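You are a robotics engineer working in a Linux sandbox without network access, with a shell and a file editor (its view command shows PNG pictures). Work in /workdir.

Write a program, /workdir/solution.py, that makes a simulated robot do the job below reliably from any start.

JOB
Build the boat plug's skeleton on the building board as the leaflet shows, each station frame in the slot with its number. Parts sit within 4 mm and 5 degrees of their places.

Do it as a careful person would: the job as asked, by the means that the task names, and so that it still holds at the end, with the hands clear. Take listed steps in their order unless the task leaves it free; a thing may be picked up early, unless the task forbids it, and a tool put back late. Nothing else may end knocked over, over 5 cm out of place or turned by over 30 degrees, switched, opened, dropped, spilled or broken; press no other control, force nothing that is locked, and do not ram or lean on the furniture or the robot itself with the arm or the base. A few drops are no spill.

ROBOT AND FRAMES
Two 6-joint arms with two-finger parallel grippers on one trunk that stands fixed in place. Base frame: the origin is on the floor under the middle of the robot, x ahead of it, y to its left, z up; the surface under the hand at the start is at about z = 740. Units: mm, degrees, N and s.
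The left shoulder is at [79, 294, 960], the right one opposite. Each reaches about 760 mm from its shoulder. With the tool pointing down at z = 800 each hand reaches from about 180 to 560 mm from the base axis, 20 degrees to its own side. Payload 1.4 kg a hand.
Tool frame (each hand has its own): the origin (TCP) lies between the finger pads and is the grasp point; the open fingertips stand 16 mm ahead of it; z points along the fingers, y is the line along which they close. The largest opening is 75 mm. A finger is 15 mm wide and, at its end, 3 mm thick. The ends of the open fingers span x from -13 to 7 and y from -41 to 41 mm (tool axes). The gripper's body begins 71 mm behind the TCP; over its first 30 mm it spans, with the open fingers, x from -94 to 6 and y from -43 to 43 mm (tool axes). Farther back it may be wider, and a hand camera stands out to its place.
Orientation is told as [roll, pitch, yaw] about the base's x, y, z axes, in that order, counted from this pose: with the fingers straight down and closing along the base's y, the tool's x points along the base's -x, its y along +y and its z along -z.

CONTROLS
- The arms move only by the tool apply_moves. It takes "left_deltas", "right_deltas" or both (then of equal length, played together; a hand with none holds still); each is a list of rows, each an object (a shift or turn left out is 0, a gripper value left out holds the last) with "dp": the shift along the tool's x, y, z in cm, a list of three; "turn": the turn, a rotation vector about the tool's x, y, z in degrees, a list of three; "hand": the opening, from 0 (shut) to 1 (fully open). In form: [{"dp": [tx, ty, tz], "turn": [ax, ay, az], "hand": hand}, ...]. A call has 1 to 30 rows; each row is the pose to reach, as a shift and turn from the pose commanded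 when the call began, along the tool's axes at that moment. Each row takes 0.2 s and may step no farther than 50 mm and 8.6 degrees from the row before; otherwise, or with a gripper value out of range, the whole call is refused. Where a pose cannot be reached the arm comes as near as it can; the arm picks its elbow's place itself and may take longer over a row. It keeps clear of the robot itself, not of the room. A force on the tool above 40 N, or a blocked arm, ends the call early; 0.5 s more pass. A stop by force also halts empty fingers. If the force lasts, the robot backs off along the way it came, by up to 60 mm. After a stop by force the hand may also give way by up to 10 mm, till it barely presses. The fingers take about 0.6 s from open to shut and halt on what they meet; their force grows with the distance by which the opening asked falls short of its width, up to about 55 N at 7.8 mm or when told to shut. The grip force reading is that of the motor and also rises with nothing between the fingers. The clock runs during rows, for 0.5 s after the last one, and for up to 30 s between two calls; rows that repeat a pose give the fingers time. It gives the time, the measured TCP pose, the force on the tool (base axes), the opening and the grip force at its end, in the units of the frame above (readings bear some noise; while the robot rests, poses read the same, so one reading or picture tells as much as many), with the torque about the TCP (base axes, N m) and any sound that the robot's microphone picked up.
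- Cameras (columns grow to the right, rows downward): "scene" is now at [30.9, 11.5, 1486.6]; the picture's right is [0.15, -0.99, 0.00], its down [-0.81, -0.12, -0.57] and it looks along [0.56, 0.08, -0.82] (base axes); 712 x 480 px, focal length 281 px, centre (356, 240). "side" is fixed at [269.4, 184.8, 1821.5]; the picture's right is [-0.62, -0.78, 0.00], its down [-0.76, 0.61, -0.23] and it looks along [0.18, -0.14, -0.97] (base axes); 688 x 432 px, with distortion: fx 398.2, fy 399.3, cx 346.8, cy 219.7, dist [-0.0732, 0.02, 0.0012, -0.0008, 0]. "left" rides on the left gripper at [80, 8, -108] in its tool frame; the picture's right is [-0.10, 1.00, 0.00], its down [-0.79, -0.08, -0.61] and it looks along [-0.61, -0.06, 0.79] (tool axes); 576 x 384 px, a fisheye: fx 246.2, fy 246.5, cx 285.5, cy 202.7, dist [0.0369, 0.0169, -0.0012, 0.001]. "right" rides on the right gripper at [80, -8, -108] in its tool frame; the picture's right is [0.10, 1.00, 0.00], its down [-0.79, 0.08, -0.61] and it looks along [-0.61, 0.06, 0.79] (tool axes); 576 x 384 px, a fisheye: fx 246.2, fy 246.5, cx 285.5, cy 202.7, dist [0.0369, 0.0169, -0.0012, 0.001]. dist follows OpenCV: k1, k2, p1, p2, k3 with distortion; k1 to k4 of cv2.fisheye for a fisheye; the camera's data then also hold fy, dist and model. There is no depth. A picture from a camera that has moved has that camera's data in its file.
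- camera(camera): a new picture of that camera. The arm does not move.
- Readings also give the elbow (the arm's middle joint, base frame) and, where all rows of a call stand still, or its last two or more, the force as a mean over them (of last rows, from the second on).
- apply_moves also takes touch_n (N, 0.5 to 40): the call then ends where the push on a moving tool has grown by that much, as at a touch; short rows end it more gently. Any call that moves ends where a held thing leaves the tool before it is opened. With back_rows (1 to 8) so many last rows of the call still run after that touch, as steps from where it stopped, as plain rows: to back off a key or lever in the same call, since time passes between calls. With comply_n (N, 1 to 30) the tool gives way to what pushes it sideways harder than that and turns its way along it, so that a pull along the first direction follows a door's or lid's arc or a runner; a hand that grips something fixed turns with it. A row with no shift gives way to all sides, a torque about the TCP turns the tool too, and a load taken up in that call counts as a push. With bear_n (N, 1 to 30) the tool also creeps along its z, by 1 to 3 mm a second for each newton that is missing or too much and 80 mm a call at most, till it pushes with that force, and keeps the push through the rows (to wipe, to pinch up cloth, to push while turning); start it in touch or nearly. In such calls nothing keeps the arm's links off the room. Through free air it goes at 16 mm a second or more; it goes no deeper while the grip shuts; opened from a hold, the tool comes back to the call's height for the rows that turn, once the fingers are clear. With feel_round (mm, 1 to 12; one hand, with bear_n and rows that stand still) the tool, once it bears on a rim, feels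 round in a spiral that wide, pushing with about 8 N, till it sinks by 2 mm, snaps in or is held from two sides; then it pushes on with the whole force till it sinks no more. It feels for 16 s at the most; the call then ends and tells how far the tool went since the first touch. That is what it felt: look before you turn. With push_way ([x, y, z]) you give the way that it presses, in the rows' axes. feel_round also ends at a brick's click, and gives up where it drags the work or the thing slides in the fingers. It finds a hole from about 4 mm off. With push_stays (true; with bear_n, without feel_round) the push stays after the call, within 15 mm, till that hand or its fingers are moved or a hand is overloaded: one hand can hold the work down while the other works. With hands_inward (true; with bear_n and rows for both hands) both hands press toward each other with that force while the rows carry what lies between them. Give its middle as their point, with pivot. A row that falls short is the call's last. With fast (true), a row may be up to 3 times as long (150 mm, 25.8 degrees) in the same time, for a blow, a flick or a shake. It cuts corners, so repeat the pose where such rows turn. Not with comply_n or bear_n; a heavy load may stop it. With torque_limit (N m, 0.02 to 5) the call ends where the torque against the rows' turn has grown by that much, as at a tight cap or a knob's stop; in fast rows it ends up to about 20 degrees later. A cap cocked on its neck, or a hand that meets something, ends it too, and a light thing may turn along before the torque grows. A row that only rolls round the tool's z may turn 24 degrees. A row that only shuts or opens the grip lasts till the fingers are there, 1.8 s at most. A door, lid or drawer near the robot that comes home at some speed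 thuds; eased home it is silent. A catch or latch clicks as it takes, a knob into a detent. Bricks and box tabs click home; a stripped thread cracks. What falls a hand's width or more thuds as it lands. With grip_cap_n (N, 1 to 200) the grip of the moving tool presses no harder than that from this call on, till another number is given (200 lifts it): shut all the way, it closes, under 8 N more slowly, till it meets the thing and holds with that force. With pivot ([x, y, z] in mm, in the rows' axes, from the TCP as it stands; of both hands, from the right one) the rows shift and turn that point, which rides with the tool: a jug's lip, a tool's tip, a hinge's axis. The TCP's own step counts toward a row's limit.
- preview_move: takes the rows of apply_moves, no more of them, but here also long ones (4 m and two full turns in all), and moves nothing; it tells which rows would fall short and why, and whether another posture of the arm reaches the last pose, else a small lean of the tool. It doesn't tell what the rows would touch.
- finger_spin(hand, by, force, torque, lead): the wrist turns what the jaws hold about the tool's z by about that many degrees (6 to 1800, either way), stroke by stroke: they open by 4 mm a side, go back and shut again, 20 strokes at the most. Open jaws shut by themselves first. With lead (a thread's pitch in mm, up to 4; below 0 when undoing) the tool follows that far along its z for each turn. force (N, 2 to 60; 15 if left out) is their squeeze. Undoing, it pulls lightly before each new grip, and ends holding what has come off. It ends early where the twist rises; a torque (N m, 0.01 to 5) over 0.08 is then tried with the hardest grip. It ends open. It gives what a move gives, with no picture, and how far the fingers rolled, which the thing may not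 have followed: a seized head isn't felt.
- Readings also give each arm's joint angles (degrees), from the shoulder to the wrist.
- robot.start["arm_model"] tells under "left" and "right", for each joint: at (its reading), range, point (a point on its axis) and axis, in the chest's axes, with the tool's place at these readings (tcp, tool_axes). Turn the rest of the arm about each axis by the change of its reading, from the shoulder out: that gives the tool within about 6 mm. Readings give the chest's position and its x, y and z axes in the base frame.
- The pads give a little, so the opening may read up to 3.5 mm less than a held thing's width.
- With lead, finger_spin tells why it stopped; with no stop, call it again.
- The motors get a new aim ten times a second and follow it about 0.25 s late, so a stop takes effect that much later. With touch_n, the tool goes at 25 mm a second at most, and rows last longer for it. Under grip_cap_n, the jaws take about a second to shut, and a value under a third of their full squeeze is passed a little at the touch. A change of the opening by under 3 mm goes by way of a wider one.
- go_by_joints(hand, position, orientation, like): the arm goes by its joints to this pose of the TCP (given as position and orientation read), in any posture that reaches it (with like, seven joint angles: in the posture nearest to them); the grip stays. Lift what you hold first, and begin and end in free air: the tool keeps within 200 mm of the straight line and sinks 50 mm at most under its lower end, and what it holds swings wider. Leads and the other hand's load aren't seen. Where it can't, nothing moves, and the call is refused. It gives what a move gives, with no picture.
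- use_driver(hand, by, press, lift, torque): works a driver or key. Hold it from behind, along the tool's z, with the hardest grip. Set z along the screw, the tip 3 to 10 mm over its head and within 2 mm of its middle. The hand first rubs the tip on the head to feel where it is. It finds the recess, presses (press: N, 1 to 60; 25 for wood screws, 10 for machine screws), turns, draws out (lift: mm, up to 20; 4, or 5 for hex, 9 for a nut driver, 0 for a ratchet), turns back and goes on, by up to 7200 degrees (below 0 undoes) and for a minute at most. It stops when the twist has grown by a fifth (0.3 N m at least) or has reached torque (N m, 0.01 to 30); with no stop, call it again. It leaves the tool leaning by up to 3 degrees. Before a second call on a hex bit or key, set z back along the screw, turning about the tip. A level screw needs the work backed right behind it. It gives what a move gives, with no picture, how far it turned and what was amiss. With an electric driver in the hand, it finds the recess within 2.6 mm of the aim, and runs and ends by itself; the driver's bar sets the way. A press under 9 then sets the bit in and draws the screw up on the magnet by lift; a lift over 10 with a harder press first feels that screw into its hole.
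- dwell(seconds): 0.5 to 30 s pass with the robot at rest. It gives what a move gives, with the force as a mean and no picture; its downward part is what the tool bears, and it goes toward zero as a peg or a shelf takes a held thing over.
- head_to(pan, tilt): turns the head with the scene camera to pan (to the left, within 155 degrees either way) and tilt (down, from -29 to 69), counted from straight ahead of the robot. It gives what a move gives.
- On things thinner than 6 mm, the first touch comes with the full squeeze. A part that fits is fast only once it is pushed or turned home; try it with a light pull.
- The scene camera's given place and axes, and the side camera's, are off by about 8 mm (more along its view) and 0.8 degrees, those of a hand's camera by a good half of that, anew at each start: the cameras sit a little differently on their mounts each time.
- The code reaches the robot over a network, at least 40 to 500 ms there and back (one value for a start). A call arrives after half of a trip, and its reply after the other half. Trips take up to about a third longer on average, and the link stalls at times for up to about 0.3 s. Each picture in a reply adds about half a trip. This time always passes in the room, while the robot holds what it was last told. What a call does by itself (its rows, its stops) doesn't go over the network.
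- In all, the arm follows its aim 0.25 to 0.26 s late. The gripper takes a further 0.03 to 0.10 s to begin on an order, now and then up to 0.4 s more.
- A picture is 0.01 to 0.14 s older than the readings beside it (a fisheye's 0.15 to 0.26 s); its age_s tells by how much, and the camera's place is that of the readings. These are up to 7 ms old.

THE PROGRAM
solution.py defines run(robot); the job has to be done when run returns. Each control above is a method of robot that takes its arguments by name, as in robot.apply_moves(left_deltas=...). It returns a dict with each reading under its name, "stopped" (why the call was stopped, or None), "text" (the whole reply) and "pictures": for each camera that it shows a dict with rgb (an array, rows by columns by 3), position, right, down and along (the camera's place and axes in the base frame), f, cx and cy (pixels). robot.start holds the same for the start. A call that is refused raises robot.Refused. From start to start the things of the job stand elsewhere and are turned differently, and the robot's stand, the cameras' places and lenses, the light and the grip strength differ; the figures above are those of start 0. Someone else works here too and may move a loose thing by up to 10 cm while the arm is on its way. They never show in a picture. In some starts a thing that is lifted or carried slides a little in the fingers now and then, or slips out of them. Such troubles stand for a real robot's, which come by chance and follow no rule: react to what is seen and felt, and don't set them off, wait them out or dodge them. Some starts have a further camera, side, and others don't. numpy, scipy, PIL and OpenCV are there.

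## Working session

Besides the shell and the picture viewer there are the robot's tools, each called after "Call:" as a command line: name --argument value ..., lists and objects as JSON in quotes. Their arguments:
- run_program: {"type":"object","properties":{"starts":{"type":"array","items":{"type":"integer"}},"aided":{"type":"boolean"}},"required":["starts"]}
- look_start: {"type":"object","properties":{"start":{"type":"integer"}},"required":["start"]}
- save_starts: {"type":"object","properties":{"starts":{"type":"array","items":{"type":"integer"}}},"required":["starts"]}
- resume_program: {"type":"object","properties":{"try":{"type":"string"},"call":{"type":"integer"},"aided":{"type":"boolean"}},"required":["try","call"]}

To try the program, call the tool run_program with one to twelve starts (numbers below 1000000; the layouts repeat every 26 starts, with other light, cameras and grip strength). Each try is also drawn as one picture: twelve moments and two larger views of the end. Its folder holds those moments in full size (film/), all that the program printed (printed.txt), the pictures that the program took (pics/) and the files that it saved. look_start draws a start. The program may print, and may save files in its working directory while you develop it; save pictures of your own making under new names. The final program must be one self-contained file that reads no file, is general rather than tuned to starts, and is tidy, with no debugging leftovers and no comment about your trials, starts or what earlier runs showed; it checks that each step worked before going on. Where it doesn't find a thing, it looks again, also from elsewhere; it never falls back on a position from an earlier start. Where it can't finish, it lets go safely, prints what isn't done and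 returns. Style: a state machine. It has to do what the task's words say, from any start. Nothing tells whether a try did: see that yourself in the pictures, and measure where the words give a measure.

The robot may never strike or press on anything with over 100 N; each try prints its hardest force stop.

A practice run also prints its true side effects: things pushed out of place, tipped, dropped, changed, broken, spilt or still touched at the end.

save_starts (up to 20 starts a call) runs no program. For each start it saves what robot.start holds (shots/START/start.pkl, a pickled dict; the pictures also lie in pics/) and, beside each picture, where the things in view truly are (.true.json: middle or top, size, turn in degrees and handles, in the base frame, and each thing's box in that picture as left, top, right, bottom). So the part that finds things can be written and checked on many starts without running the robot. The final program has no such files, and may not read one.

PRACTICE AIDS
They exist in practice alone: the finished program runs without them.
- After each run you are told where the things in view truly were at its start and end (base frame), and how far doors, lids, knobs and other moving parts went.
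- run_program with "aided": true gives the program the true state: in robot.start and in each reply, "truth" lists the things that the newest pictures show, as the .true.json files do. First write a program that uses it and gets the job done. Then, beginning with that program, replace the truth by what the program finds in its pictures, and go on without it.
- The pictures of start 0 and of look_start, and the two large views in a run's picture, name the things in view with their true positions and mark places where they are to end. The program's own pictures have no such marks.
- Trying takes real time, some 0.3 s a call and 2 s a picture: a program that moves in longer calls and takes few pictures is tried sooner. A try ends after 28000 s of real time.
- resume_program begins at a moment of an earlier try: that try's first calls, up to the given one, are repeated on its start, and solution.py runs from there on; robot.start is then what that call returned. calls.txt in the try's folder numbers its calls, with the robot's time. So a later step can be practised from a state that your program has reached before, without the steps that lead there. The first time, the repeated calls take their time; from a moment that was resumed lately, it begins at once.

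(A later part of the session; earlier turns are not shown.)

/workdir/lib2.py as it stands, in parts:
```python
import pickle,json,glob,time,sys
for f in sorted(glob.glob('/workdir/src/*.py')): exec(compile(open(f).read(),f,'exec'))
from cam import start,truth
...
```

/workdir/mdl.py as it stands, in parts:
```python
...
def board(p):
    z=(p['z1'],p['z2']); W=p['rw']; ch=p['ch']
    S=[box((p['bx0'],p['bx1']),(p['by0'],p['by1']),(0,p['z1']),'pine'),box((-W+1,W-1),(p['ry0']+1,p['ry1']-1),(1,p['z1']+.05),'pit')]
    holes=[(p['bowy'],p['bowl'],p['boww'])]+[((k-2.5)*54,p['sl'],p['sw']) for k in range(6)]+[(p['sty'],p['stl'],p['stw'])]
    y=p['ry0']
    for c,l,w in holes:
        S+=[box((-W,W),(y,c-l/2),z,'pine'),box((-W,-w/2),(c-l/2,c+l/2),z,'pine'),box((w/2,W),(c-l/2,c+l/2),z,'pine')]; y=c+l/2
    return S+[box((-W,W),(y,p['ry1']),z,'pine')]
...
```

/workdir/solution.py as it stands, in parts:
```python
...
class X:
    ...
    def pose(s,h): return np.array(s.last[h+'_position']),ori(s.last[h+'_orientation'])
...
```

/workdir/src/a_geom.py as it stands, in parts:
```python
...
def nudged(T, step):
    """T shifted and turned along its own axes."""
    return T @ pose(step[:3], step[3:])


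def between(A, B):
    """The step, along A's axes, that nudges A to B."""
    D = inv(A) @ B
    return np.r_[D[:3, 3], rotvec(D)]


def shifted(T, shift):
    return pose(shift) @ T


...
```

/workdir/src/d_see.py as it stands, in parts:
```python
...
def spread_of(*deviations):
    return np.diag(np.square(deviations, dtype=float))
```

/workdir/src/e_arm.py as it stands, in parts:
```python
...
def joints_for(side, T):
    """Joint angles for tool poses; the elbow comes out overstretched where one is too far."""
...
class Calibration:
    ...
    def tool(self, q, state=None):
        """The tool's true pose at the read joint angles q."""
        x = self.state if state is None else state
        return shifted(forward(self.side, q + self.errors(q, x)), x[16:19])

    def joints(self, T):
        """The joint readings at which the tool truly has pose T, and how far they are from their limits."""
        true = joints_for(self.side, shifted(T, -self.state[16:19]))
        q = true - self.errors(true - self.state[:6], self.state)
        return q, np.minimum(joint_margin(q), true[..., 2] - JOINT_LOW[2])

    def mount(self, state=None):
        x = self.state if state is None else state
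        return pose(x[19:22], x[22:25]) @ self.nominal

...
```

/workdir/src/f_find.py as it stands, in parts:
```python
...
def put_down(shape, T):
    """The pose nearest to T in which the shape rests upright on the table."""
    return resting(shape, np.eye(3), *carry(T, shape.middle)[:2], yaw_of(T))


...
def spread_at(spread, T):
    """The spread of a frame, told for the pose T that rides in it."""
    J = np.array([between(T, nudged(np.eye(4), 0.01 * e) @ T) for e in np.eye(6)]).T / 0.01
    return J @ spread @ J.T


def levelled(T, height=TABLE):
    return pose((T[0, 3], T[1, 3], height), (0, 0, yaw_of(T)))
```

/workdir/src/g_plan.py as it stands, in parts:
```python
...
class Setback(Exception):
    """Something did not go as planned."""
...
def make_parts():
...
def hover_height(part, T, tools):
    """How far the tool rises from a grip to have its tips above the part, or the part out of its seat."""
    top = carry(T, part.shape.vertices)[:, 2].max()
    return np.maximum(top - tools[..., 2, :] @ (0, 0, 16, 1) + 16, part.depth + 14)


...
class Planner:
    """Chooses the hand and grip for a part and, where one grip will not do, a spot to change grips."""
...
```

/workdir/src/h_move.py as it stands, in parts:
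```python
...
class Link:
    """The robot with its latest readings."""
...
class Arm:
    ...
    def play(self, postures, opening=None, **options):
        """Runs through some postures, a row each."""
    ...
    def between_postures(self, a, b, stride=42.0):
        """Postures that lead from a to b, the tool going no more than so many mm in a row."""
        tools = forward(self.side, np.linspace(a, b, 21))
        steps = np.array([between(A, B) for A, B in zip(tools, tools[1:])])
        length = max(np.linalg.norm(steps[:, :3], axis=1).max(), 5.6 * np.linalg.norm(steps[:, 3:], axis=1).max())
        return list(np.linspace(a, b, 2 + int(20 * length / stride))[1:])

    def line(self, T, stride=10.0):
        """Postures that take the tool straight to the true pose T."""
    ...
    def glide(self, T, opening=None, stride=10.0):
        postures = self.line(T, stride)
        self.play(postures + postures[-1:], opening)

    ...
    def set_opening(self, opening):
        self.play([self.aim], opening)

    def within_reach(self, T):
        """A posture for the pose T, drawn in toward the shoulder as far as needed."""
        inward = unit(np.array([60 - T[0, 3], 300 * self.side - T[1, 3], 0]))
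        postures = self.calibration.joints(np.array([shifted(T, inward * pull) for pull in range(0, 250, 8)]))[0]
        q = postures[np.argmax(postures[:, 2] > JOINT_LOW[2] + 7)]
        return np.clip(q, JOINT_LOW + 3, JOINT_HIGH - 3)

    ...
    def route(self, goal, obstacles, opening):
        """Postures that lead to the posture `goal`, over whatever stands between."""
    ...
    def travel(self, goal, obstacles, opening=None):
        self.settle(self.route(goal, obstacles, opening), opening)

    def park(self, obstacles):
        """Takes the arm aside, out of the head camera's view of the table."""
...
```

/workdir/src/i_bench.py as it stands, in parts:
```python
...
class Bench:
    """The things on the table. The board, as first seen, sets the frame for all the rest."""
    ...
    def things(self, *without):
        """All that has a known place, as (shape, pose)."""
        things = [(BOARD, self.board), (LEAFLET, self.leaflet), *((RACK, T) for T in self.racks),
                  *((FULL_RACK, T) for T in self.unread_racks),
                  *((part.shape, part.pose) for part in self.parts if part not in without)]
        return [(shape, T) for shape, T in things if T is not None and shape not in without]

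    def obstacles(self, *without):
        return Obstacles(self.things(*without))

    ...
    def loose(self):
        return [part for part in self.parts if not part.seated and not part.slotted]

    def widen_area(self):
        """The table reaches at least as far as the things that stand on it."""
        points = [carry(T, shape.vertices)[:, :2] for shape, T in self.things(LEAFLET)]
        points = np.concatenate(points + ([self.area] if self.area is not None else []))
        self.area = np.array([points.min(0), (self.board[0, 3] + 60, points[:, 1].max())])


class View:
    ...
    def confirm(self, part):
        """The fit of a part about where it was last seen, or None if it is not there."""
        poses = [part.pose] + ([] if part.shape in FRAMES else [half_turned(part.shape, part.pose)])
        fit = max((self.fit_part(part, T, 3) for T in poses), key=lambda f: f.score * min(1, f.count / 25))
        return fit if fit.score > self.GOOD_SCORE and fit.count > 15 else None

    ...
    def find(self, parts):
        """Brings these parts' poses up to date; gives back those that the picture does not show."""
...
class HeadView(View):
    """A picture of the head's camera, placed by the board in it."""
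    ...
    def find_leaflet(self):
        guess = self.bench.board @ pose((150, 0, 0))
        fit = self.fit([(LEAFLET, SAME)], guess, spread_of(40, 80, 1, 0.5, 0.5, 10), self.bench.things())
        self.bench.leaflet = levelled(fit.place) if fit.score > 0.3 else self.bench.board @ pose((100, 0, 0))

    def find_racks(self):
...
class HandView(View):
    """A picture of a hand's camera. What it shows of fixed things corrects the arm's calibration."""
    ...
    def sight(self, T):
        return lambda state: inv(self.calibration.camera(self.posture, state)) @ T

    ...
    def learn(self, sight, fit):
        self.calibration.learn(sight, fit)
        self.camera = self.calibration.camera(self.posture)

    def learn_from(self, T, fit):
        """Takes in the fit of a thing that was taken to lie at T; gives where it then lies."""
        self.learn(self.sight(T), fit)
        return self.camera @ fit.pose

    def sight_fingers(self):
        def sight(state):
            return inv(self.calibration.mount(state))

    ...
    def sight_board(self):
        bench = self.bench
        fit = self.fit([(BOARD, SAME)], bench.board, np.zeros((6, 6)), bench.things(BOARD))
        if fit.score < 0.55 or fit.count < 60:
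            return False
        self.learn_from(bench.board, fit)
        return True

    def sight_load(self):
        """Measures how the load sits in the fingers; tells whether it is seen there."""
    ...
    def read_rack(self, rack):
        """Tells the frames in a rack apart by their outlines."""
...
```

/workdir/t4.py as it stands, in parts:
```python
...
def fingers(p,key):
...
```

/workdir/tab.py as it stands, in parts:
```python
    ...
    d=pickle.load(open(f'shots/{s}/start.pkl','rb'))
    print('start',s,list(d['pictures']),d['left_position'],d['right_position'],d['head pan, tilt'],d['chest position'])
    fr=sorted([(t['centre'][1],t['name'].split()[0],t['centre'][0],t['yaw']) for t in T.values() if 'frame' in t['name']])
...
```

```bash
cd /workdir; cat > src/j_build.py <<'EOF'
# ---------------------------------------------------------------------------
# The job, as a state machine: each state does one thing and gives back the next state
# ---------------------------------------------------------------------------

HEAD_AIMS = ((0, 58), (25, 54), (-25, 54), (0, 47))
BOARD_VIEWS = (((-50, 110, 200), (0, -12, 0)), ((-40, 10, 150), (-12, -22, -45)),
               ((-20, 190, 150), (-22, -5, 35)), ((-90, 130, 140), (12, -30, -10)))
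MOST_SETBACKS = 12


def tool_pose(position, angles):
    return pose(position, Rotation.from_euler("xyz", angles, degrees=True).as_matrix() @ DOWN)


class Builder:
    def __init__(self, robot):
        self.link, self.bench = Link(robot), Bench()
        self.arms = {hand: Arm(self.link, hand) for hand in SIDES}
        self.plan, self.arm, self.setbacks = None, None, 0

    def run(self, state):
        while state:
            try:
                state = state()
            except Setback as trouble:
                print(f"Setback: {trouble}.")
                self.setbacks += 1
                state = self.recover if self.setbacks <= MOST_SETBACKS else None

    @property
    def step(self):
        return next((step for step in self.bench.steps if not step.filled), None)

    def use(self, hand):
        """Makes this arm the working one, with the other out of its way."""
        self.arm = self.arms[hand]
        for arm in self.arms.values():
            if arm is not self.arm:
                arm.park(self.bench.obstacles())
        return self.arm

    def view(self):
        return HandView(self.bench, self.arm)

    def begin(self):
        for arm in self.arms.values():
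            T = arm.tool
            arm.play(arm.between_postures(arm.aim, arm.within_reach(shifted(T, UP * max(0, 960 - T[2, 3])))))
        return self.survey

    def survey(self):
        """Looks over the table with the head's camera, the arms aside."""
        bench = self.bench
        for arm in self.arms.values():
            arm.park(bench.obstacles())
        missing, racks_found = bench.loose(), False
        for pan, tilt in HEAD_AIMS:
            if np.abs(np.subtract(self.link.readings["head pan, tilt"], (pan, tilt))).max() > 2:
                self.link.call("head_to", pan=pan, tilt=tilt)
            view = HeadView(bench, self.link)
            if view.placed:
                if bench.leaflet is None:
                    view.find_leaflet()
                racks_found, missing = view.find_racks(), view.find(missing)
                if racks_found and not missing:
                    break
        if not racks_found:
            raise Setback("the board or a rack is not to be seen")
        bench.widen_area()
        return self.calibrate

    def calibrate(self):
        """Each arm looks at the board from several postures, to learn where its hand truly is."""
        for hand, arm in self.arms.items():
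            if arm.calibrated:
                continue
            self.use(hand)
            sightings = 0
            for n, (offset, angles) in enumerate(BOARD_VIEWS):
                T = tool_pose(self.bench.board[:3, 3] + np.multiply(offset, (1, arm.side, 1)),
                              np.multiply(angles, (arm.side, 1, arm.side)))
                arm.travel(arm.within_reach(T), self.bench.obstacles(), 30 if n else FULL_OPENING)
                view = self.view()
                if n < 2:
                    view.sight_fingers()
                sightings += view.sight_board()
            if sightings < 3:
                raise Setback(f"the {hand} camera does not make out the board")
            arm.calibrated = True
        return self.read_racks

    def read_racks(self):
        for rack in sorted(self.bench.unread_racks, key=lambda T: T[1, 3]):
            arm = self.use("left" if rack[1, 3] > self.bench.board[1, 3] else "right")
            for offset, angles in (((-70, -50, 170), (0, -15, 0)), ((-90, 40, 170), (0, -20, 0))):
                T = tool_pose(rack[:3, 3] + np.multiply(offset, (1, arm.side, 1)), angles)
                arm.travel(arm.within_reach(T), self.bench.obstacles(), FULL_OPENING)
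                view = self.view()
                view.sight_board()
                if view.read_rack(rack):
                    break
            else:
                raise Setback("the frames in a rack cannot be told apart")
        return self.choose

    def planner(self, part):
        calibrations = {hand: arm.calibration for hand, arm in self.arms.items()}
        return Planner(calibrations, part, self.bench.goal(self.step), self.bench.obstacles(part), self.bench.area)

    def choose(self):
        """Plans the next move of the first step that is not done."""
        if self.step is None:
            return None
        parts = [part for part in self.step.choice if not part.seated and part.pose is not None]
        if not parts:
            raise Setback(f"the {self.step.choice[0].name} is not to be seen")
        self.plan = min(filter(None, (self.planner(part).plan() for part in parts)), key=lambda p: p.cost, default=None)
        if self.plan is None:
            raise Setback(f"no grip reaches the {parts[0].name}")
        return self.approach

    def approach(self):
        """Brings the open hand over the part and looks at it from there."""
        plan, part, arm = self.plan, self.plan.part, self.use(self.plan.hand)
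        expected = part.pose
        entry = expected @ plan.grip.entry
        hover = shifted(entry, UP * hover_height(part, expected, entry))
        arm.travel(arm.calibration.joints(hover)[0], self.bench.obstacles(), plan.grip.opening)
        view = self.view()
        view.sight_board()
        fit = view.confirm(part)
        if fit is None:
            raise Setback(f"the {part.name} is not where it was")
        place = view.learn_from(inv(inv(fit.place)) @ inv(fit.pose) @ fit.guess, fit)
        part.pose = levelled(place, expected[2, 3]) if part.slotted else put_down(part.shape, place)
        moved = between(entry, part.pose @ plan.grip.entry)
        if np.linalg.norm(moved[:3]) > 10 or np.linalg.norm(moved[3:]) > 8:
            return self.choose
        return self.grasp

    def grasp(self):
        """Takes the part, lifts it clear and sees how it sits in the fingers."""
        part, grip, arm = self.plan.part, self.plan.grip, self.arm
        entry = part.pose @ grip.entry
        rise = hover_height(part, part.pose, entry)
        arm.glide(shifted(entry, UP * (arm.tool[2, 3] - entry[2, 3])))
        arm.settle(arm.line(entry), size=1.4)
        off = between(entry, arm.tool) * (1, 0, 1, 0, 1, 0)
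        arm.set_opening(0)
        if not grip.width - 5 < arm.width < grip.width + 3:
            raise Setback(f"the fingers missed the {part.name}")
        hold = nudged(grip.hold, off)
        arm.load, arm.held = part, inv(hold @ arm.calibration.mount())
        arm.held_spread = spread_at(spread_of(1, 0.6, 1, 0.6, 0.7, 0.6), inv(hold @ pose(PAD)))
        part.pose, part.slotted = None, False
        arm.glide(shifted(arm.tool, UP * rise), stride=7)
        if not self.view().sight_load():
            raise Setback(f"the {part.name} is not in the fingers")
        return self.carry

    def carry(self):
        plan, arm = self.plan, self.arm
        hover = shifted(plan.target, UP * (plan.part.depth + 12)) @ arm.hold
        arm.travel(arm.calibration.joints(hover)[0], self.bench.obstacles())
        return self.align if plan.final else self.set_down

    def look_at_seat(self):
        """Measures the load and its place in one picture; gives the pose that it is to have."""
        view, step = self.view(), self.step
        if not view.sight_board():
            raise Setback("the board is not to be seen")
        if not view.sight_load():
            raise Setback(f"the {self.plan.part.name} is not in the fingers")
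        if step.base:
            spread = spread_of(0.7, 1.5, 0.4, 0.15, 1.5, 0.3)
            step.base.pose = view.fit([(step.base.shape, SAME)], step.base.pose, spread, self.bench.things(step.base)).place
        return self.bench.goal(step)

    def align(self):
        arm, part = self.arm, self.plan.part
        for _ in range(2):
            goal = self.look_at_seat()
            arm.settle(arm.line(shifted(goal, UP * (part.depth + 3)) @ arm.hold), size=1.5)
        return self.insert

    def insert(self):
        return None

    def set_down(self):
        return None

    def recover(self):
        return None


def run(robot):
    builder = Builder(robot)
    builder.run(builder.begin)
EOF
cat > dev.py <<'EOF'


# ============================ DEV ONLY ============================
import pickle, io, base64, time, zlib
np.set_printoptions(precision=2, suppress=True, linewidth=220)
_D = dict(calls=0, pics=0, t0=time.time(), log=[], builder=None, stop=None, fits=[])
def _globals(b):
    g = {k: v for k, v in globals().items() if isinstance(v, Shape) or (isinstance(v, type) and v.__module__ == Builder.__module__)}
    g.update({f'F{k}': f for k, f in enumerate(FRAMES)})
    return g
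def snapshot(b):
    names = {id(v): k for k, v in _globals(b).items()}
    names[id(b.link)] = 'link'
    names.update({id(p.grips): f'grips{k}' for k, p in enumerate(b.bench.parts)})
    class P(pickle.Pickler):
        def persistent_id(s, o): return names.get(id(o))
    f = io.BytesIO(); P(f).dump(b); return f.getvalue()
def restore(blob, link):
    g = _globals(None); g['link'] = link
    g.update({f'grips{k}': p.grips for k, p in enumerate(make_parts())})
    class U(pickle.Unpickler):
        def persistent_load(s, k): return g[k]
    return U(io.BytesIO(blob)).load()
def say(*a): print(f"   ", *a)
_call = Link.call
def call(self, control, **k):
    r = _call(self, control, **k); _D['calls'] += 1
    if control == 'camera':
        _D['pics'] += 1
        d = r['pictures'][k['camera']]
        _D['log'].append(dict(call=_D['calls'], cam=k['camera'], pic={a: b for a, b in d.items() if a != 'rgb'}, read={a: b for a, b in self.readings.items() if a not in ('pictures', 'text', 'arm_model')}, truth=r.get('truth'), snap=snapshot(_D['builder']) if _D['builder'] else None))
        cv2.imwrite(f"p{_D['calls']:04d}.png", np.asarray(d['rgb'])[..., ::-1])
    elif r.get('stopped'): say('STOPPED', r['stopped'])
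    return r
Link.call = call
_settle = Arm.settle
def settle(self, postures, *a, **k):
    _settle(self, postures, *a, **k)
    say('settle', self.hand, 'dq', self.posture - postures[-1], 'd', self.tool[:3, 3] - self.calibration.tool(postures[-1])[:3, 3], 'F', self.link.readings[self.hand + '_ft_force'])
Arm.settle = settle
def _wrap(cls, name, after):
    f = getattr(cls, name)
    def w(self, *a, **k):
        n = len(_D['fits']); r = f(self, *a, **k); after(self, a, r, _D['fits'][n:]); return r
    w.__name__ = name
    setattr(cls, name, w)
_fit = Fit.__init__
def fit_init(self, *a, **k):
    _fit(self, *a, **k); _D['fits'].append((self.score, self.count, self.step, np.sqrt(np.diag(self.cov))))
Fit.__init__ = fit_init
def _fs(F, n=2): return ' | '.join(f'{s:.2f}/{c} {st} sd{sd}' for s, c, st, sd in F[:n])
_wrap(HandView, 'sight_board', lambda s, a, r, F: say(f"p{_D['calls']} board", _fs(F)))
_wrap(HandView, 'sight_fingers', lambda s, a, r, F: say(f"p{_D['calls']} fingers", _fs(F)))
_wrap(HandView, 'sight_load', lambda s, a, r, F: say(f"p{_D['calls']} load", _fs(F)))
_wrap(HandView, 'confirm', lambda s, a, r, F: say(f"p{_D['calls']} confirm", a[0].name, _fs(F)))
_wrap(HandView, 'read_rack', lambda s, a, r, F: say(f"p{_D['calls']} rack", r, np.array([f[0] for f in F[1 + len(F) // 2:]]).reshape(3, -1).tolist().__repr__()[:0], np.array([f[0] for f in F[1 + len(F) // 2:]]).reshape(3, -1).round(2).tolist()))
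_wrap(View, 'find', lambda s, a, r, F: say(f"p{_D['calls']} find missing", [p.name for p in r], [round(f[0], 2) for f in F][:30]))
def _desc(T):
    e = Rotation.from_matrix(T[:3, :3] @ DOWN).as_euler('xyz', degrees=True); return f'{T[:3, 3].round().astype(int)}{e.round().astype(int)}'
def _plan(s, a, r, F):
    p = s.plan
    if r is not None and p is not None and p.part.pose is not None: say('plan', p.part.name, p.hand, round(p.cost, 1), 'final' if p.final else 'RELAY', _desc(p.part.pose @ p.grip.entry), _desc(p.target @ p.grip.hold))
_wrap(Builder, 'choose', _plan)
class Halt(BaseException): pass
def _state(name):
    f = getattr(Builder, name)
    def w(self):
        print(f"[{_D['calls']}] t={self.link.readings['t']:.0f} {name} {self.plan.part.name if self.plan else ''} cpu={time.process_time() - _D['cpu']:.0f} real={time.time() - _D['t0']:.0f}")
        _D['snaps'][_D['calls'], name] = snapshot(self); _D['fits'].clear()
        if _D['stop'] and _D['stop'](self, name): raise Halt
        return f(self)
    w.__name__ = name
    setattr(Builder, name, w)
def run(robot):
    _D.update(calls=0, pics=0, t0=time.time(), cpu=time.process_time(), log=[], snaps={})
    try:
        if RESUME:
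            _D['calls'] = RESUME[0]
            b = restore(zlib.decompress(base64.b64decode(RESUME[2])), Link(robot))
        else: b = Builder(robot)
        _D['builder'] = b
        b.run(getattr(b, RESUME[1]) if RESUME else b.begin)
    except Halt: pass
    finally:
        pickle.dump((_D['log'], _D['snaps']), open('log.pkl', 'wb'))
        print('calls', _D['calls'], 'pics', _D['pics'], 'real', round(time.time() - _D['t0']))
EOF
cat > build.py <<'EOF'
"""build.py final | dev [extra.py] [--resume RUN CALL STATE[:AS]]"""
import sys,glob,pickle,base64,zlib,re
a=sys.argv[1:]
s=''.join(open(f).read() for f in sorted(glob.glob('/workdir/src/*.py')))
if a[0]=='dev':
    res=None
    if '--resume' in a:
        i=a.index('--resume'); run,call,state=a[i+1:i+4]; a=a[:i]
        snaps=pickle.load(open(glob.glob(f'/workdir/runs/{run}*/log.pkl')[0],'rb'))[1]
        blob=[v for k,v in snaps.items() if k==(int(call),state.split(':')[0])][0]
        res=(int(call),state.split(':')[-1],base64.b64encode(zlib.compress(blob)).decode())
    s+=open('/workdir/dev.py').read()+f'\nRESUME={res!r}\n'
    for f in a[1:]: s+=open(f).read()
    s+='''
for _n in [n for n in "begin survey calibrate read_racks choose approach grasp carry align insert release set_down recover search inspect finish give_up put_back experiment".split() if hasattr(Builder,n)]: _state(_n)
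'''
open('/workdir/solution.py','w').write(s)
compile(s,'solution.py','exec'); print(len(s.splitlines()),'lines')
EOF
python3 - <<'EOF'
s=open('/workdir/src/j_build.py').read()
s=s.replace("view.learn_from(inv(inv(fit.place)) @ inv(fit.pose) @ fit.guess, fit)","view.learn_from(fit)")
open('/workdir/src/j_build.py','w').write(s)
s=open('/workdir/src/i_bench.py').read()
s=s.replace('''    def learn_from(self, T, fit):
        """Takes in the fit of a thing that was taken to lie at T; gives where it then lies."""
        self.learn(self.sight(T), fit)''','''    def learn_from(self, fit):
        """Takes in the fit of a thing on the table; gives where the thing then lies."""
        self.learn(self.sight(self.camera @ fit.guess), fit)''').replace("self.learn_from(bench.board, fit)","self.learn_from(fit)")
open('/workdir/src/i_bench.py','w').write(s)
EOF
python3 build.py dev && python3 -c "
import solution as S,time
from cam import start
class R:
    start=start(0)
    class Refused(Exception): pass
t=time.time();b=S.Builder(R); print(time.time()-t); x=S.snapshot(b); print(len(x)); b=S.restore(x,b.link)
a=b.arms['left']; T=S.pose((200, 500, 990), S.rot((0, 0, 50)) @ S.DOWN);q=S.joints_for(1,T); print(q,a.aim); t=time.time(); print(S.np.array(a.route(q,b.bench.obstacles(),None)),time.time()-t)
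"
```

```text
1751 lines
0.25409960746765137
15075
[-54.24   3.44  98.78  77.78  90.    -4.24] [16.   13.16 92.48 73.95 90.42 15.5 ]
[[ 14.44  12.95  92.62  74.04  90.41  15.07]
 [ 11.71  12.57  92.87  74.19  90.4   14.3 ]
 [  4.    11.5   93.56  74.61  90.35  12.13]
 [ -3.7   10.43  94.25  75.03  90.3    9.96]
 [-11.41   9.37  94.94  75.45  90.26   7.8 ]
 [-19.12   8.3   95.63  75.87  90.21   5.63]
 [-26.83   7.23  96.32  76.29  90.16   3.46]
 [-34.54   6.17  97.01  76.71  90.12   1.3 ]
 [-42.24   5.1   97.71  77.13  90.07  -0.87]
 [-49.95   4.03  98.4   77.54  90.03  -3.04]
 [-52.68   3.66  98.64  77.69  90.01  -3.8 ]
 [-54.24   3.44  98.78  77.78  90.    -4.24]] 0.09859824180603027
```

Call:
run_program --starts '[0]'

```text
start 0: the program ran to its end; ended at 135 s after 49 calls; force stops 0; side effects: hull bow is still touched; picture: runs/010_start0/film.png
truly, at the start (base frame, mm): first station frame middle [540.0, -345.0, 782.0], turned -90.0 degrees; second station frame middle [540.0, 295.0, 786.0], turned -90.0 degrees; third station frame middle [540.0, -395.0, 789.0], turned -90.0 degrees; fourth station frame middle [540.0, 395.0, 789.0], turned -90.0 degrees; fifth station frame middle [540.0, -295.0, 788.0], turned -90.0 degrees; sixth station frame middle [540.0, 345.0, 784.0], turned -90.0 degrees; stern block middle [371.0, 304.0, 773.0], turned 173.0 degrees; bow block middle [279.0, -297.0, 773.0], turned -154.0 degrees; curved stringer middle [369.0, 0.0, 747.0], turned -90.0 degrees; curved stringer middle [305.0, -2.0, 747.0], turned -91.0 degrees; keel fin middle [366.0, -382.0, 767.0], turned -58.0 degrees; rudder middle [441.0, 438.0, 761.0], turned -173.0 degrees; keel batten middle [427.0, 29.0, 760.0], turned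 93.0 degrees
truly, at the end (base frame, mm): first station frame middle [540.0, -345.0, 782.0], turned -90.0 degrees; second station frame middle [540.0, 295.0, 786.0], turned -90.0 degrees; third station frame middle [540.0, -395.0, 789.0], turned -90.0 degrees; fourth station frame middle [540.0, 395.0, 789.0], turned -90.0 degrees; fifth station frame middle [540.0, -295.0, 788.0], turned -90.0 degrees; sixth station frame middle [540.0, 345.0, 784.0], turned -90.0 degrees; stern block middle [371.0, 304.0, 773.0], turned 173.0 degrees; bow block middle [542.0, -193.0, 813.0], turned -90.0 degrees; curved stringer middle [369.0, 0.0, 747.0], turned -90.0 degrees; curved stringer middle [305.0, -2.0, 747.0], turned -91.0 degrees; keel fin middle [366.0, -382.0, 767.0], turned -58.0 degrees; rudder middle [441.0, 438.0, 761.0], turned -173.0 degrees; keel batten middle [427.0, 29.0, 760.0], turned 93.0 degrees; leaflet middle [791.0, -14.0, 873.0], turned -96.0 degrees; foam offcut middle [870.0, -490.0, 765.0], turned -82.0 degrees
] t=82 read_racks  cpu=9 real=80
    settle right dq [-0.04  0.09 -0.01  0.31 -0.04 -0.11] d [-1.33 -0.25 -0.69] F [0.5, 0.7, -0.7]
    p33 board 0.96/759 [-0.92 -2.54 -2.56 -0.32  0.17 -0.03] sd[0.27 0.28 0.34 0.08 0.13 0.07]
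    p33 rack True  [[0.27, 0.38, 0.85, 0.73, 0.41, 0.33], [0.78, 0.41, 0.39, 0.4, 0.45, 0.36], [0.59, 0.6, 0.46, 0.49, 0.77, 0.38]]
    settle left dq [ 0.09 -0.2   0.39 -0.18  0.16  0.09] d [-1.01 -0.23 -0.4 ] F [2.2, -0.2, 0.1]
    p36 board 0.96/754 [-1.14  1.71 -1.96  0.19  0.21  0.07] sd[0.26 0.27 0.33 0.08 0.13 0.07]
    p36 rack True  [[0.76, 0.67, 0.6], [0.27, 0.14, 0.72], [0.49, 0.86, 0.27]]
[36] t=99 choose  cpu=10 real=97
    plan bow block right 1.1 final [ 281 -303  787][  0 -10 -64] [ 542 -202  804][  0 -10  -1]
[36] t=99 approach bow block cpu=11 real=97
    settle right dq [-0.12  0.02  0.02 -0.28 -0.08 -0.21] d [ 0.9  -0.37 -0.13] F [-1.2, 0.4, 0.0]
    p39 board 0.91/228 [ 1.25 -1.18 -0.79 -0.18 -0.26 -0.02] sd[0.76 0.18 0.54 0.13 0.16 0.13]
    p39 confirm bow block 0.80/103 [-0.69  0.27  0.23 -0.16 -0.09 -0.31] sd[0.26 0.23 0.35 0.23 0.32 0.27] | 0.14/111 [-0.01 -1.2   0.11 -0.   -0.01 -3.01] sd[0.67 0.53 0.85 0.33 0.33 1.19]
[39] t=109 grasp bow block cpu=11 real=105
    settle right dq [ 0.08 -0.17 -0.08  0.15  0.22  0.15] d [ 0.53 -0.31  0.8 ] F [-1.2, 0.1, -1.1]
    p44 load 0.81/161 [ 0.71  0.13  0.49 -0.15  0.07 -0.43] sd[0.37 0.23 0.22 0.27 0.55 0.26] | 0.82/155 [ 0.82  0.11  0.53 -0.15 -0.09 -0.47] sd[0.5  0.23 0.25 0.28 0.82 0.27]
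[44] t=119 carry bow block cpu=11 real=115
    settle right dq [ 0.01 -0.06  0.53 -0.17 -0.06 -0.12] d [-1.57 -0.14 -1.8 ] F [0.9, 0.2, -0.4]
[45] t=126 align bow block cpu=11 real=122
    p46 board 0.94/871 [-0.46 -0.39 -0.07 -0.04  0.06  0.03] sd[0.14 0.14 0.19 0.08 0.11 0.05]
    p46 load 0.85/153 [ 0.2   0.01 -0.16 -0.01 -0.13  0.04] sd[0.3  0.18 0.19 0.21 0.46 0.2 ] | 0.86/151 [ 0.52  0.05 -0.24  0.01 -0.55  0.01] sd[0.34 0.22 0.23 0.27 0.55 0.24]
    settle right dq [-0.03  0.04 -0.54  0.12 -0.    0.12] d [1.92 0.25 1.99] F [0.1, 0.5, -0.8]
    p48 board 0.93/870 [-0.2  -0.17 -0.32 -0.05  0.07 -0.01] sd[0.13 0.13 0.17 0.06 0.1  0.05]
    p48 load 0.87/153 [ 0.09 -0.01 -0.07 -0.01 -0.05 -0.03] sd[0.27 0.16 0.18 0.19 0.42 0.18] | 0.87/151 [ 0.27 -0.02 -0.2  -0.05 -0.26 -0.11] sd[0.37 0.22 0.23 0.26 0.59 0.24]
    settle right dq [-0.03  0.31 -0.84  0.31 -0.1  -0.15] d [1.76 0.31 1.02] F [-0.8, -0.6, -0.4]
[49] t=135 insert bow block cpu=11 real=134
calls 49 pics 18 real 134
```

```bash
cd /workdir; python3 - <<'EOF'
s=open('dev.py').read()
s=s.replace('def say(*a): print(f"   ", *a)','''_out = io.StringIO()
def say(*a): print("   ", *a, file=_out)
_print = print
def print(*a, **k):
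    if 'file' not in k: _print(*a, file=_out); _print(f"[{_D['calls']}]", *a)
    else: _print(*a, **k)''')
s=s.replace('''real={time.time() - _D['t0']:.0f}")''','''real={time.time() - _D['t0']:.0f}", file=_out)''')
s=s.replace("        print('calls',","        open('dev.txt', 'w').write(_out.getvalue())\n        print('calls',")
open('dev.py','w').write(s)
EOF
cat > x1.py <<'EOF'
def experiment(self):
    arm=self.arm
    for shift in ((0,0,30),(-180,0,20)):
        arm.glide(shifted(arm.tool,shift)); q0=arm.aim.copy(); sg=np.array([1,1,-1,1,1,1]); say('posture',q0)
        for c in (-2,0,.1,.2,.4,1,2,1.8,1.5,1.2,.9,.6,.3,0,-.1,-.3,-1,1,-1,0):
            arm.play([q0+c*sg]); say(c,(arm.posture-q0)*sg,'lag',c-(arm.posture-q0)*sg,self.link.readings['right_ft_force'])
        arm.play([arm.aim]*10); say('hold',(arm.posture-q0)*sg)
Builder.experiment=experiment
EOF
python3 build.py dev x1.py --resume 010 49 insert:experiment; head -32 runs/010_start0/printed.txt; tail -3 runs/010_start0/calls.txt
```

```text
1765 lines
[0] t=0 begin  cpu=0 real=0
[2] t=2 survey  cpu=0 real=2
    p6 find missing ['frame 1', 'frame 2', 'frame 3', 'frame 4', 'frame 5', 'frame 6'] [0.98, 0.92, 0.97, 0.98, 0.12, 0.13, 0.98, 0.11, 0.13, 0.27, 0.2, 0.17, 0.21, 0.22, 0.21, 0.19, 0.19, 0.19, 0.19, 0.17, 0.19, 0.17, 0.19, 0.18, 0.17, 0.18, 0.25, 0.25, 0.15, 0.27]
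    p8 find missing ['frame 1', 'frame 2', 'frame 3', 'frame 4', 'frame 5', 'frame 6'] [0.2, 0.17, 0.13, 0.13, 0.2, 0.21, 0.16, 0.18, 0.2, 0.2, 0.14, 0.11, 0.19, 0.2, 0.12, 0.14, 0.19, 0.15, 0.16, 0.16, 0.2, 0.2, 0.2, 0.16]
    p10 find missing ['frame 1', 'frame 2', 'frame 3', 'frame 4', 'frame 5', 'frame 6'] []
    p12 find missing ['frame 1', 'frame 2', 'frame 3', 'frame 4', 'frame 5', 'frame 6'] [0.16, 0.16, 0.3, 0.29, 0.16, 0.16, 0.28, 0.36, 0.29, 0.28, 0.13, 0.12, 0.24, 0.24, 0.11, 0.11, 0.3, 0.33, 0.26, 0.22, 0.34, 0.37, 0.23, 0.25]
[12] t=20 calibrate  cpu=6 real=23
    settle left dq [ 0.04 -0.01  0.07 -0.25  0.   -0.1 ] d [ 0.61 -0.53 -0.2 ] F [-2.2, 0.8, -1.6]
    p15 fingers 0.80/314 [ 2.29  3.58  0.47 -0.04 -0.29  0.23] sd[0.13 0.1  0.28 0.13 0.19 0.18]
    p15 board 0.95/987 [-17.73  18.94 -17.64   1.92   2.07   1.22] sd[0.21 0.18 0.34 0.13 0.25 0.07]
    settle left dq [ 0.1  -0.24  0.71 -0.13  0.13  0.15] d [-2.    0.38 -1.43] F [2.4, -1.4, 0.5]
    p17 fingers 0.91/251 [ 0.05 -0.1  -0.13 -0.11 -0.06 -0.15] sd[0.11 0.05 0.23 0.08 0.15 0.1 ]
    p17 board 0.94/760 [-0.4  -2.14  1.68 -0.13 -0.09 -0.09] sd[0.16 0.14 0.25 0.1  0.16 0.08]
    settle left dq [-0.1   0.09 -0.47 -0.25 -0.07  0.15] d [3.34 0.22 1.93] F [-2.7, -0.1, -0.8]
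    p19 board 0.97/626 [-2.46  0.11 -2.91  0.16  0.17 -0.06] sd[0.23 0.13 0.28 0.1  0.17 0.08]
    settle left dq [-0.05 -0.15  0.18  0.42 -0.38 -0.14] d [-2.4   0.75 -0.54] F [-1.1, 0.9, -0.2]
    p21 board 0.93/943 [ 2.37 -0.46  2.48 -0.09 -0.2   0.13] sd[0.3  0.2  0.24 0.08 0.13 0.09]
    settle right dq [ 0.    0.11 -0.31 -0.08  0.22  0.07] d [ 1.46 -0.    0.45] F [0.4, 1.0, 0.8]
    p25 fingers 0.81/295 [-0.01  0.77  2.8  -0.19 -0.15  0.34] sd[0.14 0.1  0.3  0.13 0.2  0.19]
    p25 board 0.95/836 [-28.3   -0.42 -19.44  -0.98   4.47   1.3 ] sd[0.22 0.18 0.34 0.12 0.24 0.07]
    settle right dq [ 0.11 -0.23  0.79 -0.21 -0.    0.07] d [-2.    0.2  -1.67] F [-1.3, -0.5, -0.3]
    p27 fingers 0.85/242 [ 0.09  0.02 -0.05  0.04  0.02  0.06] sd[0.12 0.05 0.24 0.08 0.17 0.11]
    p27 board 0.92/752 [ 0.31  3.    1.46  0.19 -0.11  0.09] sd[0.17 0.16 0.27 0.1  0.16 0.08]
    settle right dq [-0.07 -0.1   0.12 -0.04 -0.21 -0.13] d [-0.34 -0.11  0.43] F [-0.2, -0.1, -0.4]
    p29 board 0.96/681 [-0.79 -1.64 -2.61 -0.23  0.16 -0.1 ] sd[0.22 0.14 0.26 0.09 0.17 0.07]
    settle right dq [-0.04  0.16 -0.14 -0.13  0.02  0.15] d [ 1.06  0.26 -0.33] F [-1.9, 0.4, 0.0]
    p31 board 0.93/939 [ 0.94 -0.01  0.72  0.1  -0.04 -0.09] sd[0.3  0.21 0.24 0.08 0.13 0.09]
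[31] t=82 read_racks  cpu=9 real=80
    settle right dq [-0.04  0.09 -0.01  0.31 -0.04 -0.11] d [-1.33 -0.25 -0.69] F [0.5, 0.7, -0.7]
    p33 board 0.96/759 [-0.92 -2.54 -2.56 -0.32  0.17 -0.03] sd[0.27 0.28 0.34 0.08 0.13 0.07]
    p33 rack True  [[0.27, 0.38, 0.85, 0.73, 0.41, 0.33], [0.78, 0.41, 0.39, 0.4, 0.45, 0.36], [0.59, 0.6, 0.46, 0.49, 0.77, 0.38]]
    settle left dq [ 0.09 -0.2   0.39 -0.18  0.16  0.09] d [-1.01 -0.23 -0.4 ] F [2.2, -0.2, 0.1]
47 130.7 s apply_moves
48 130.9 s camera
49 134.9 s apply_moves
```

Call:
resume_program --try "010_start0" --call 49

```text
start 0: the program ran to its end; ended at 185 s after 44 calls; force stops 0; side effects: hull bow is still touched; picture: runs/011_start0/film.png
truly, at the start (base frame, mm): first station frame middle [540.0, -345.0, 782.0], turned -90.0 degrees; second station frame middle [540.0, 295.0, 786.0], turned -90.0 degrees; third station frame middle [540.0, -395.0, 789.0], turned -90.0 degrees; fourth station frame middle [540.0, 395.0, 789.0], turned -90.0 degrees; fifth station frame middle [540.0, -295.0, 788.0], turned -90.0 degrees; sixth station frame middle [540.0, 345.0, 784.0], turned -90.0 degrees; stern block middle [371.0, 304.0, 773.0], turned 173.0 degrees; bow block middle [279.0, -297.0, 773.0], turned -154.0 degrees; curved stringer middle [369.0, 0.0, 747.0], turned -90.0 degrees; curved stringer middle [305.0, -2.0, 747.0], turned -91.0 degrees; keel fin middle [366.0, -382.0, 767.0], turned -58.0 degrees; rudder middle [441.0, 438.0, 761.0], turned -173.0 degrees; keel batten middle [427.0, 29.0, 760.0], turned 93.0 degrees
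truly, at the end (base frame, mm): first station frame middle [540.0, -345.0, 782.0], turned -90.0 degrees; second station frame middle [540.0, 295.0, 786.0], turned -90.0 degrees; third station frame middle [540.0, -395.0, 789.0], turned -90.0 degrees; fourth station frame middle [540.0, 395.0, 789.0], turned -90.0 degrees; fifth station frame middle [540.0, -295.0, 788.0], turned -90.0 degrees; sixth station frame middle [540.0, 345.0, 784.0], turned -90.0 degrees; stern block middle [371.0, 304.0, 773.0], turned 173.0 degrees; bow block middle [359.0, -196.0, 862.0], turned -89.0 degrees; curved stringer middle [369.0, 0.0, 747.0], turned -90.0 degrees; curved stringer middle [305.0, -2.0, 747.0], turned -91.0 degrees; keel fin middle [366.0, -382.0, 767.0], turned -58.0 degrees; rudder middle [441.0, 438.0, 761.0], turned -173.0 degrees; keel batten middle [427.0, 29.0, 760.0], turned 93.0 degrees
[93] calls 93 pics 0 real 60
```

```bash
cd /workdir; d=$(ls -d runs/* | tail -1); echo $d; cat $d/dev.txt
```

```text
runs/011_start0
[49] t=135 experiment bow block cpu=0 real=0
    posture [11.67 60.17 42.11 69.57 91.01 10.47]
    -2 [-1.91 -1.8  -2.82 -1.82 -1.11 -0.91] lag [-0.09 -0.2   0.82 -0.18 -0.89 -1.09] [4.4, 1.2, 0.2]
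    0 [-0.02 -0.83 -1.64 -1.31 -0.53 -0.73] lag [0.02 0.83 1.64 1.31 0.53 0.73] [-3.5, -0.1, -0.7]
    0.1 [ 0.11 -0.59 -1.31 -0.86 -0.22 -0.29] lag [-0.01  0.69  1.41  0.96  0.32  0.39] [-2.9, -1.2, -0.3]
    0.2 [ 0.18 -0.52 -1.25 -0.67 -0.22 -0.02] lag [0.02 0.72 1.45 0.87 0.42 0.22] [0.3, 0.0, -0.1]
    0.4 [ 0.29 -0.42 -1.17 -0.6  -0.23 -0.  ] lag [0.11 0.82 1.57 1.   0.63 0.4 ] [-1.1, -0.1, 0.7]
    1 [ 0.89  0.49 -0.08  0.19  0.32  0.4 ] lag [0.11 0.51 1.08 0.81 0.68 0.6 ] [-3.8, -1.3, -1.2]
    2 [1.89 1.27 0.52 0.95 1.37 1.33] lag [0.11 0.73 1.48 1.05 0.63 0.67] [-2.5, -1.5, -0.5]
    1.8 [1.91 1.47 1.1  1.3  1.72 1.64] lag [-0.11  0.33  0.7   0.5   0.08  0.16] [-4.1, -1.7, -1.3]
    1.5 [1.64 1.27 0.54 1.23 1.65 1.57] lag [-0.14  0.23  0.96  0.27 -0.15 -0.07] [2.6, 1.2, 0.5]
    1.2 [1.24 1.23 0.02 0.92 1.5  1.48] lag [-0.04 -0.03  1.18  0.28 -0.3  -0.28] [4.4, 0.4, -0.1]
    0.9 [1.06 1.21 0.47 0.89 1.52 1.59] lag [-0.16 -0.31  0.43  0.01 -0.62 -0.69] [-0.9, 1.0, -0.6]
    0.6 [ 0.64  0.55 -0.55  0.51  0.97  1.27] lag [-0.04  0.05  1.15  0.09 -0.37 -0.67] [2.4, 0.7, 0.2]
    0.3 [0.43 0.69 0.2  0.6  0.95 1.05] lag [-0.13 -0.39  0.1  -0.3  -0.65 -0.75] [-1.4, 0.1, -1.4]
    0 [ 0.03  0.22 -0.73  0.15  0.5   0.75] lag [-0.03 -0.22  0.73 -0.15 -0.5  -0.75] [4.4, 1.2, -0.3]
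    -0.1 [ 0.01  0.4  -0.14  0.25  0.46  0.73] lag [-0.11 -0.5   0.04 -0.35 -0.56 -0.83] [-1.4, 0.7, -2.0]
    -0.3 [-0.17  0.24 -0.29  0.16  0.45  0.54] lag [-0.13 -0.54 -0.01 -0.46 -0.75 -0.84] [0.2, 1.5, -1.6]
    -1 [-0.8  -0.87 -1.91 -0.86 -0.09 -0.39] lag [-0.2  -0.13  0.91 -0.14 -0.91 -0.61] [2.9, 1.0, -0.1]
    1 [0.94 0.97 0.84 0.63 0.32 0.46] lag [0.06 0.03 0.16 0.37 0.68 0.54] [-3.4, -1.1, -0.1]
    -1 [-0.86 -1.1  -2.23 -0.96 -0.16 -0.15] lag [-0.14  0.1   1.23 -0.04 -0.84 -0.85] [4.3, 0.4, 0.1]
    0 [-0.06 -0.05 -0.16 -0.26 -0.22 -0.26] lag [0.06 0.05 0.16 0.26 0.22 0.26] [-3.8, -0.8, -1.2]
    hold [-0.02 -0.18 -0.42 -0.19 -0.26 -0.32]
    posture [ 17.58  16.26 110.06  46.08  91.78  15.99]
    -2 [-1.63 -1.76 -2.09 -1.2  -0.95 -1.01] lag [-0.37 -0.24  0.09 -0.8  -1.05 -0.99] [2.0, 0.6, -0.4]
    0 [ 0.   -0.23 -0.34 -0.46 -0.49 -0.46] lag [-0.    0.23  0.34  0.46  0.49  0.46] [-0.9, -1.1, -0.4]
    0.1 [ 0.04 -0.24 -0.34 -0.11 -0.36 -0.31] lag [0.06 0.34 0.44 0.21 0.46 0.41] [-0.8, -1.6, 0.6]
    0.2 [ 0.18 -0.19 -0.33 -0.14 -0.34 -0.18] lag [0.02 0.39 0.53 0.34 0.54 0.38] [-0.8, -0.3, -0.9]
    0.4 [0.55 0.24 0.01 0.2  0.08 0.01] lag [-0.15  0.16  0.39  0.2   0.32  0.39] [-1.3, -0.5, -0.8]
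    1 [1.07 0.74 0.52 0.65 0.52 0.44] lag [-0.07  0.26  0.48  0.35  0.48  0.56] [-1.7, -0.3, -0.3]
    2 [2.06 1.56 1.39 1.42 1.46 1.36] lag [-0.06  0.44  0.61  0.58  0.54  0.64] [-1.9, -2.1, -0.7]
    1.8 [2.06 1.74 1.4  1.48 1.52 1.56] lag [-0.26  0.06  0.4   0.32  0.28  0.24] [-1.9, -0.8, -0.5]
    1.5 [1.78 1.68 1.36 1.51 1.52 1.58] lag [-0.28 -0.18  0.14 -0.01 -0.02 -0.08] [0.3, 1.0, 0.0]
    1.2 [1.71 1.67 1.43 1.58 1.52 1.62] lag [-0.51 -0.47 -0.23 -0.38 -0.32 -0.42] [0.7, 0.0, -1.0]
    0.9 [1.11 1.19 0.78 1.39 1.43 1.61] lag [-0.21 -0.29  0.12 -0.49 -0.53 -0.71] [1.8, 0.8, -0.1]
    0.6 [0.71 0.84 0.4  1.03 1.08 1.3 ] lag [-0.11 -0.24  0.2  -0.43 -0.48 -0.7 ] [1.8, 1.4, 0.1]
    0.3 [0.47 0.78 0.35 0.88 0.89 1.05] lag [-0.17 -0.48 -0.05 -0.58 -0.59 -0.75] [0.4, 1.4, -1.2]
    0 [0.24 0.51 0.19 0.77 0.52 0.91] lag [-0.24 -0.51 -0.19 -0.77 -0.52 -0.91] [2.2, 0.3, -1.0]
    -0.1 [0.17 0.49 0.17 0.73 0.42 0.84] lag [-0.27 -0.59 -0.27 -0.83 -0.52 -0.94] [1.0, 0.5, -0.7]
    -0.3 [-0.17 -0.04 -0.49  0.22  0.19  0.59] lag [-0.13 -0.26  0.19 -0.52 -0.49 -0.89] [0.6, 0.9, -0.7]
    -1 [-0.7  -0.47 -0.8  -0.2  -0.29 -0.25] lag [-0.3  -0.53 -0.2  -0.8  -0.71 -0.75] [2.0, 0.0, 0.1]
    1 [1.02 0.66 0.23 0.1  0.42 0.48] lag [-0.02  0.34  0.77  0.9   0.58  0.52] [-2.8, 0.0, -0.6]
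    -1 [-0.58 -0.6  -1.05 -0.27 -0.05  0.07] lag [-0.42 -0.4   0.05 -0.73 -0.95 -1.07] [2.2, -0.1, 0.1]
    0 [ 0.13 -0.06 -0.27 -0.34 -0.09 -0.13] lag [-0.13  0.06  0.27  0.34  0.09  0.13] [-1.1, -0.3, -0.1]
    hold [ 0.19 -0.03 -0.16 -0.05 -0.05 -0.16]
```

```bash
cd /workdir; cat > x1.py <<'EOF'
def experiment(self):
    arm=self.arm
    arm.glide(shifted(arm.tool,(0,0,30))); q0=arm.aim.copy(); sg=np.array([1,1,-1,1,1,1]); say('posture',q0)
    def rep(tag,c): say(tag,c,f"t={self.link.readings['t']}",'lag',c-(arm.posture-q0)*sg,self.link.readings['right_ft_force'])
    for k in range(5): self.link.call('dwell',seconds=.5); rep('dwell',0)
    for k in range(5): arm.play([q0]); rep('same',0)
    for k in range(3): self.link.call('dwell',seconds=.5); rep('dwell',0)
    for c in (2,-2):
        arm.play([q0+c*sg]); rep('step',c)
        for k in range(4): self.link.call('dwell',seconds=.5); rep('dwell',c)
    for c0,c in ((-2,0),(0,.3),(.3,.6),(.6,2),(2,0),(0,-.3),(-.3,-.6)):
        arm.play([q0+x*sg for x in np.linspace(c0,c,7)[1:]]+[q0+c*sg]*2); rep('ramp',c)
        self.link.call('dwell',seconds=1); rep('dwell',c)
Builder.experiment=experiment
EOF
python3 build.py dev x1.py --resume 010 49 insert:experiment
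```

```text
1771 lines
```

Call:
resume_program --try "010_start0" --call 49

```text
start 0: the program ran to its end; ended at 191 s after 38 calls; force stops 0; side effects: hull bow is still touched; picture: runs/012_start0/film.png
truly, at the start (base frame, mm): first station frame middle [540.0, -345.0, 782.0], turned -90.0 degrees; second station frame middle [540.0, 295.0, 786.0], turned -90.0 degrees; third station frame middle [540.0, -395.0, 789.0], turned -90.0 degrees; fourth station frame middle [540.0, 395.0, 789.0], turned -90.0 degrees; fifth station frame middle [540.0, -295.0, 788.0], turned -90.0 degrees; sixth station frame middle [540.0, 345.0, 784.0], turned -90.0 degrees; stern block middle [371.0, 304.0, 773.0], turned 173.0 degrees; bow block middle [279.0, -297.0, 773.0], turned -154.0 degrees; curved stringer middle [369.0, 0.0, 747.0], turned -90.0 degrees; curved stringer middle [305.0, -2.0, 747.0], turned -91.0 degrees; keel fin middle [366.0, -382.0, 767.0], turned -58.0 degrees; rudder middle [441.0, 438.0, 761.0], turned -173.0 degrees; keel batten middle [427.0, 29.0, 760.0], turned 93.0 degrees
truly, at the end (base frame, mm): first station frame middle [540.0, -345.0, 782.0], turned -90.0 degrees; second station frame middle [540.0, 295.0, 786.0], turned -90.0 degrees; third station frame middle [540.0, -395.0, 789.0], turned -90.0 degrees; fourth station frame middle [540.0, 395.0, 789.0], turned -90.0 degrees; fifth station frame middle [540.0, -295.0, 788.0], turned -90.0 degrees; sixth station frame middle [540.0, 345.0, 784.0], turned -90.0 degrees; stern block middle [371.0, 304.0, 773.0], turned 173.0 degrees; bow block middle [539.0, -196.0, 839.0], turned -90.0 degrees; curved stringer middle [369.0, 0.0,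 747.0], turned -90.0 degrees; curved stringer middle [305.0, -2.0, 747.0], turned -91.0 degrees; keel fin middle [366.0, -382.0, 767.0], turned -58.0 degrees; rudder middle [441.0, 438.0, 761.0], turned -173.0 degrees; keel batten middle [427.0, 29.0, 760.0], turned 93.0 degrees; leaflet middle [791.0, -14.0, 873.0], turned -96.0 degrees
[87] calls 87 pics 0 real 59
```

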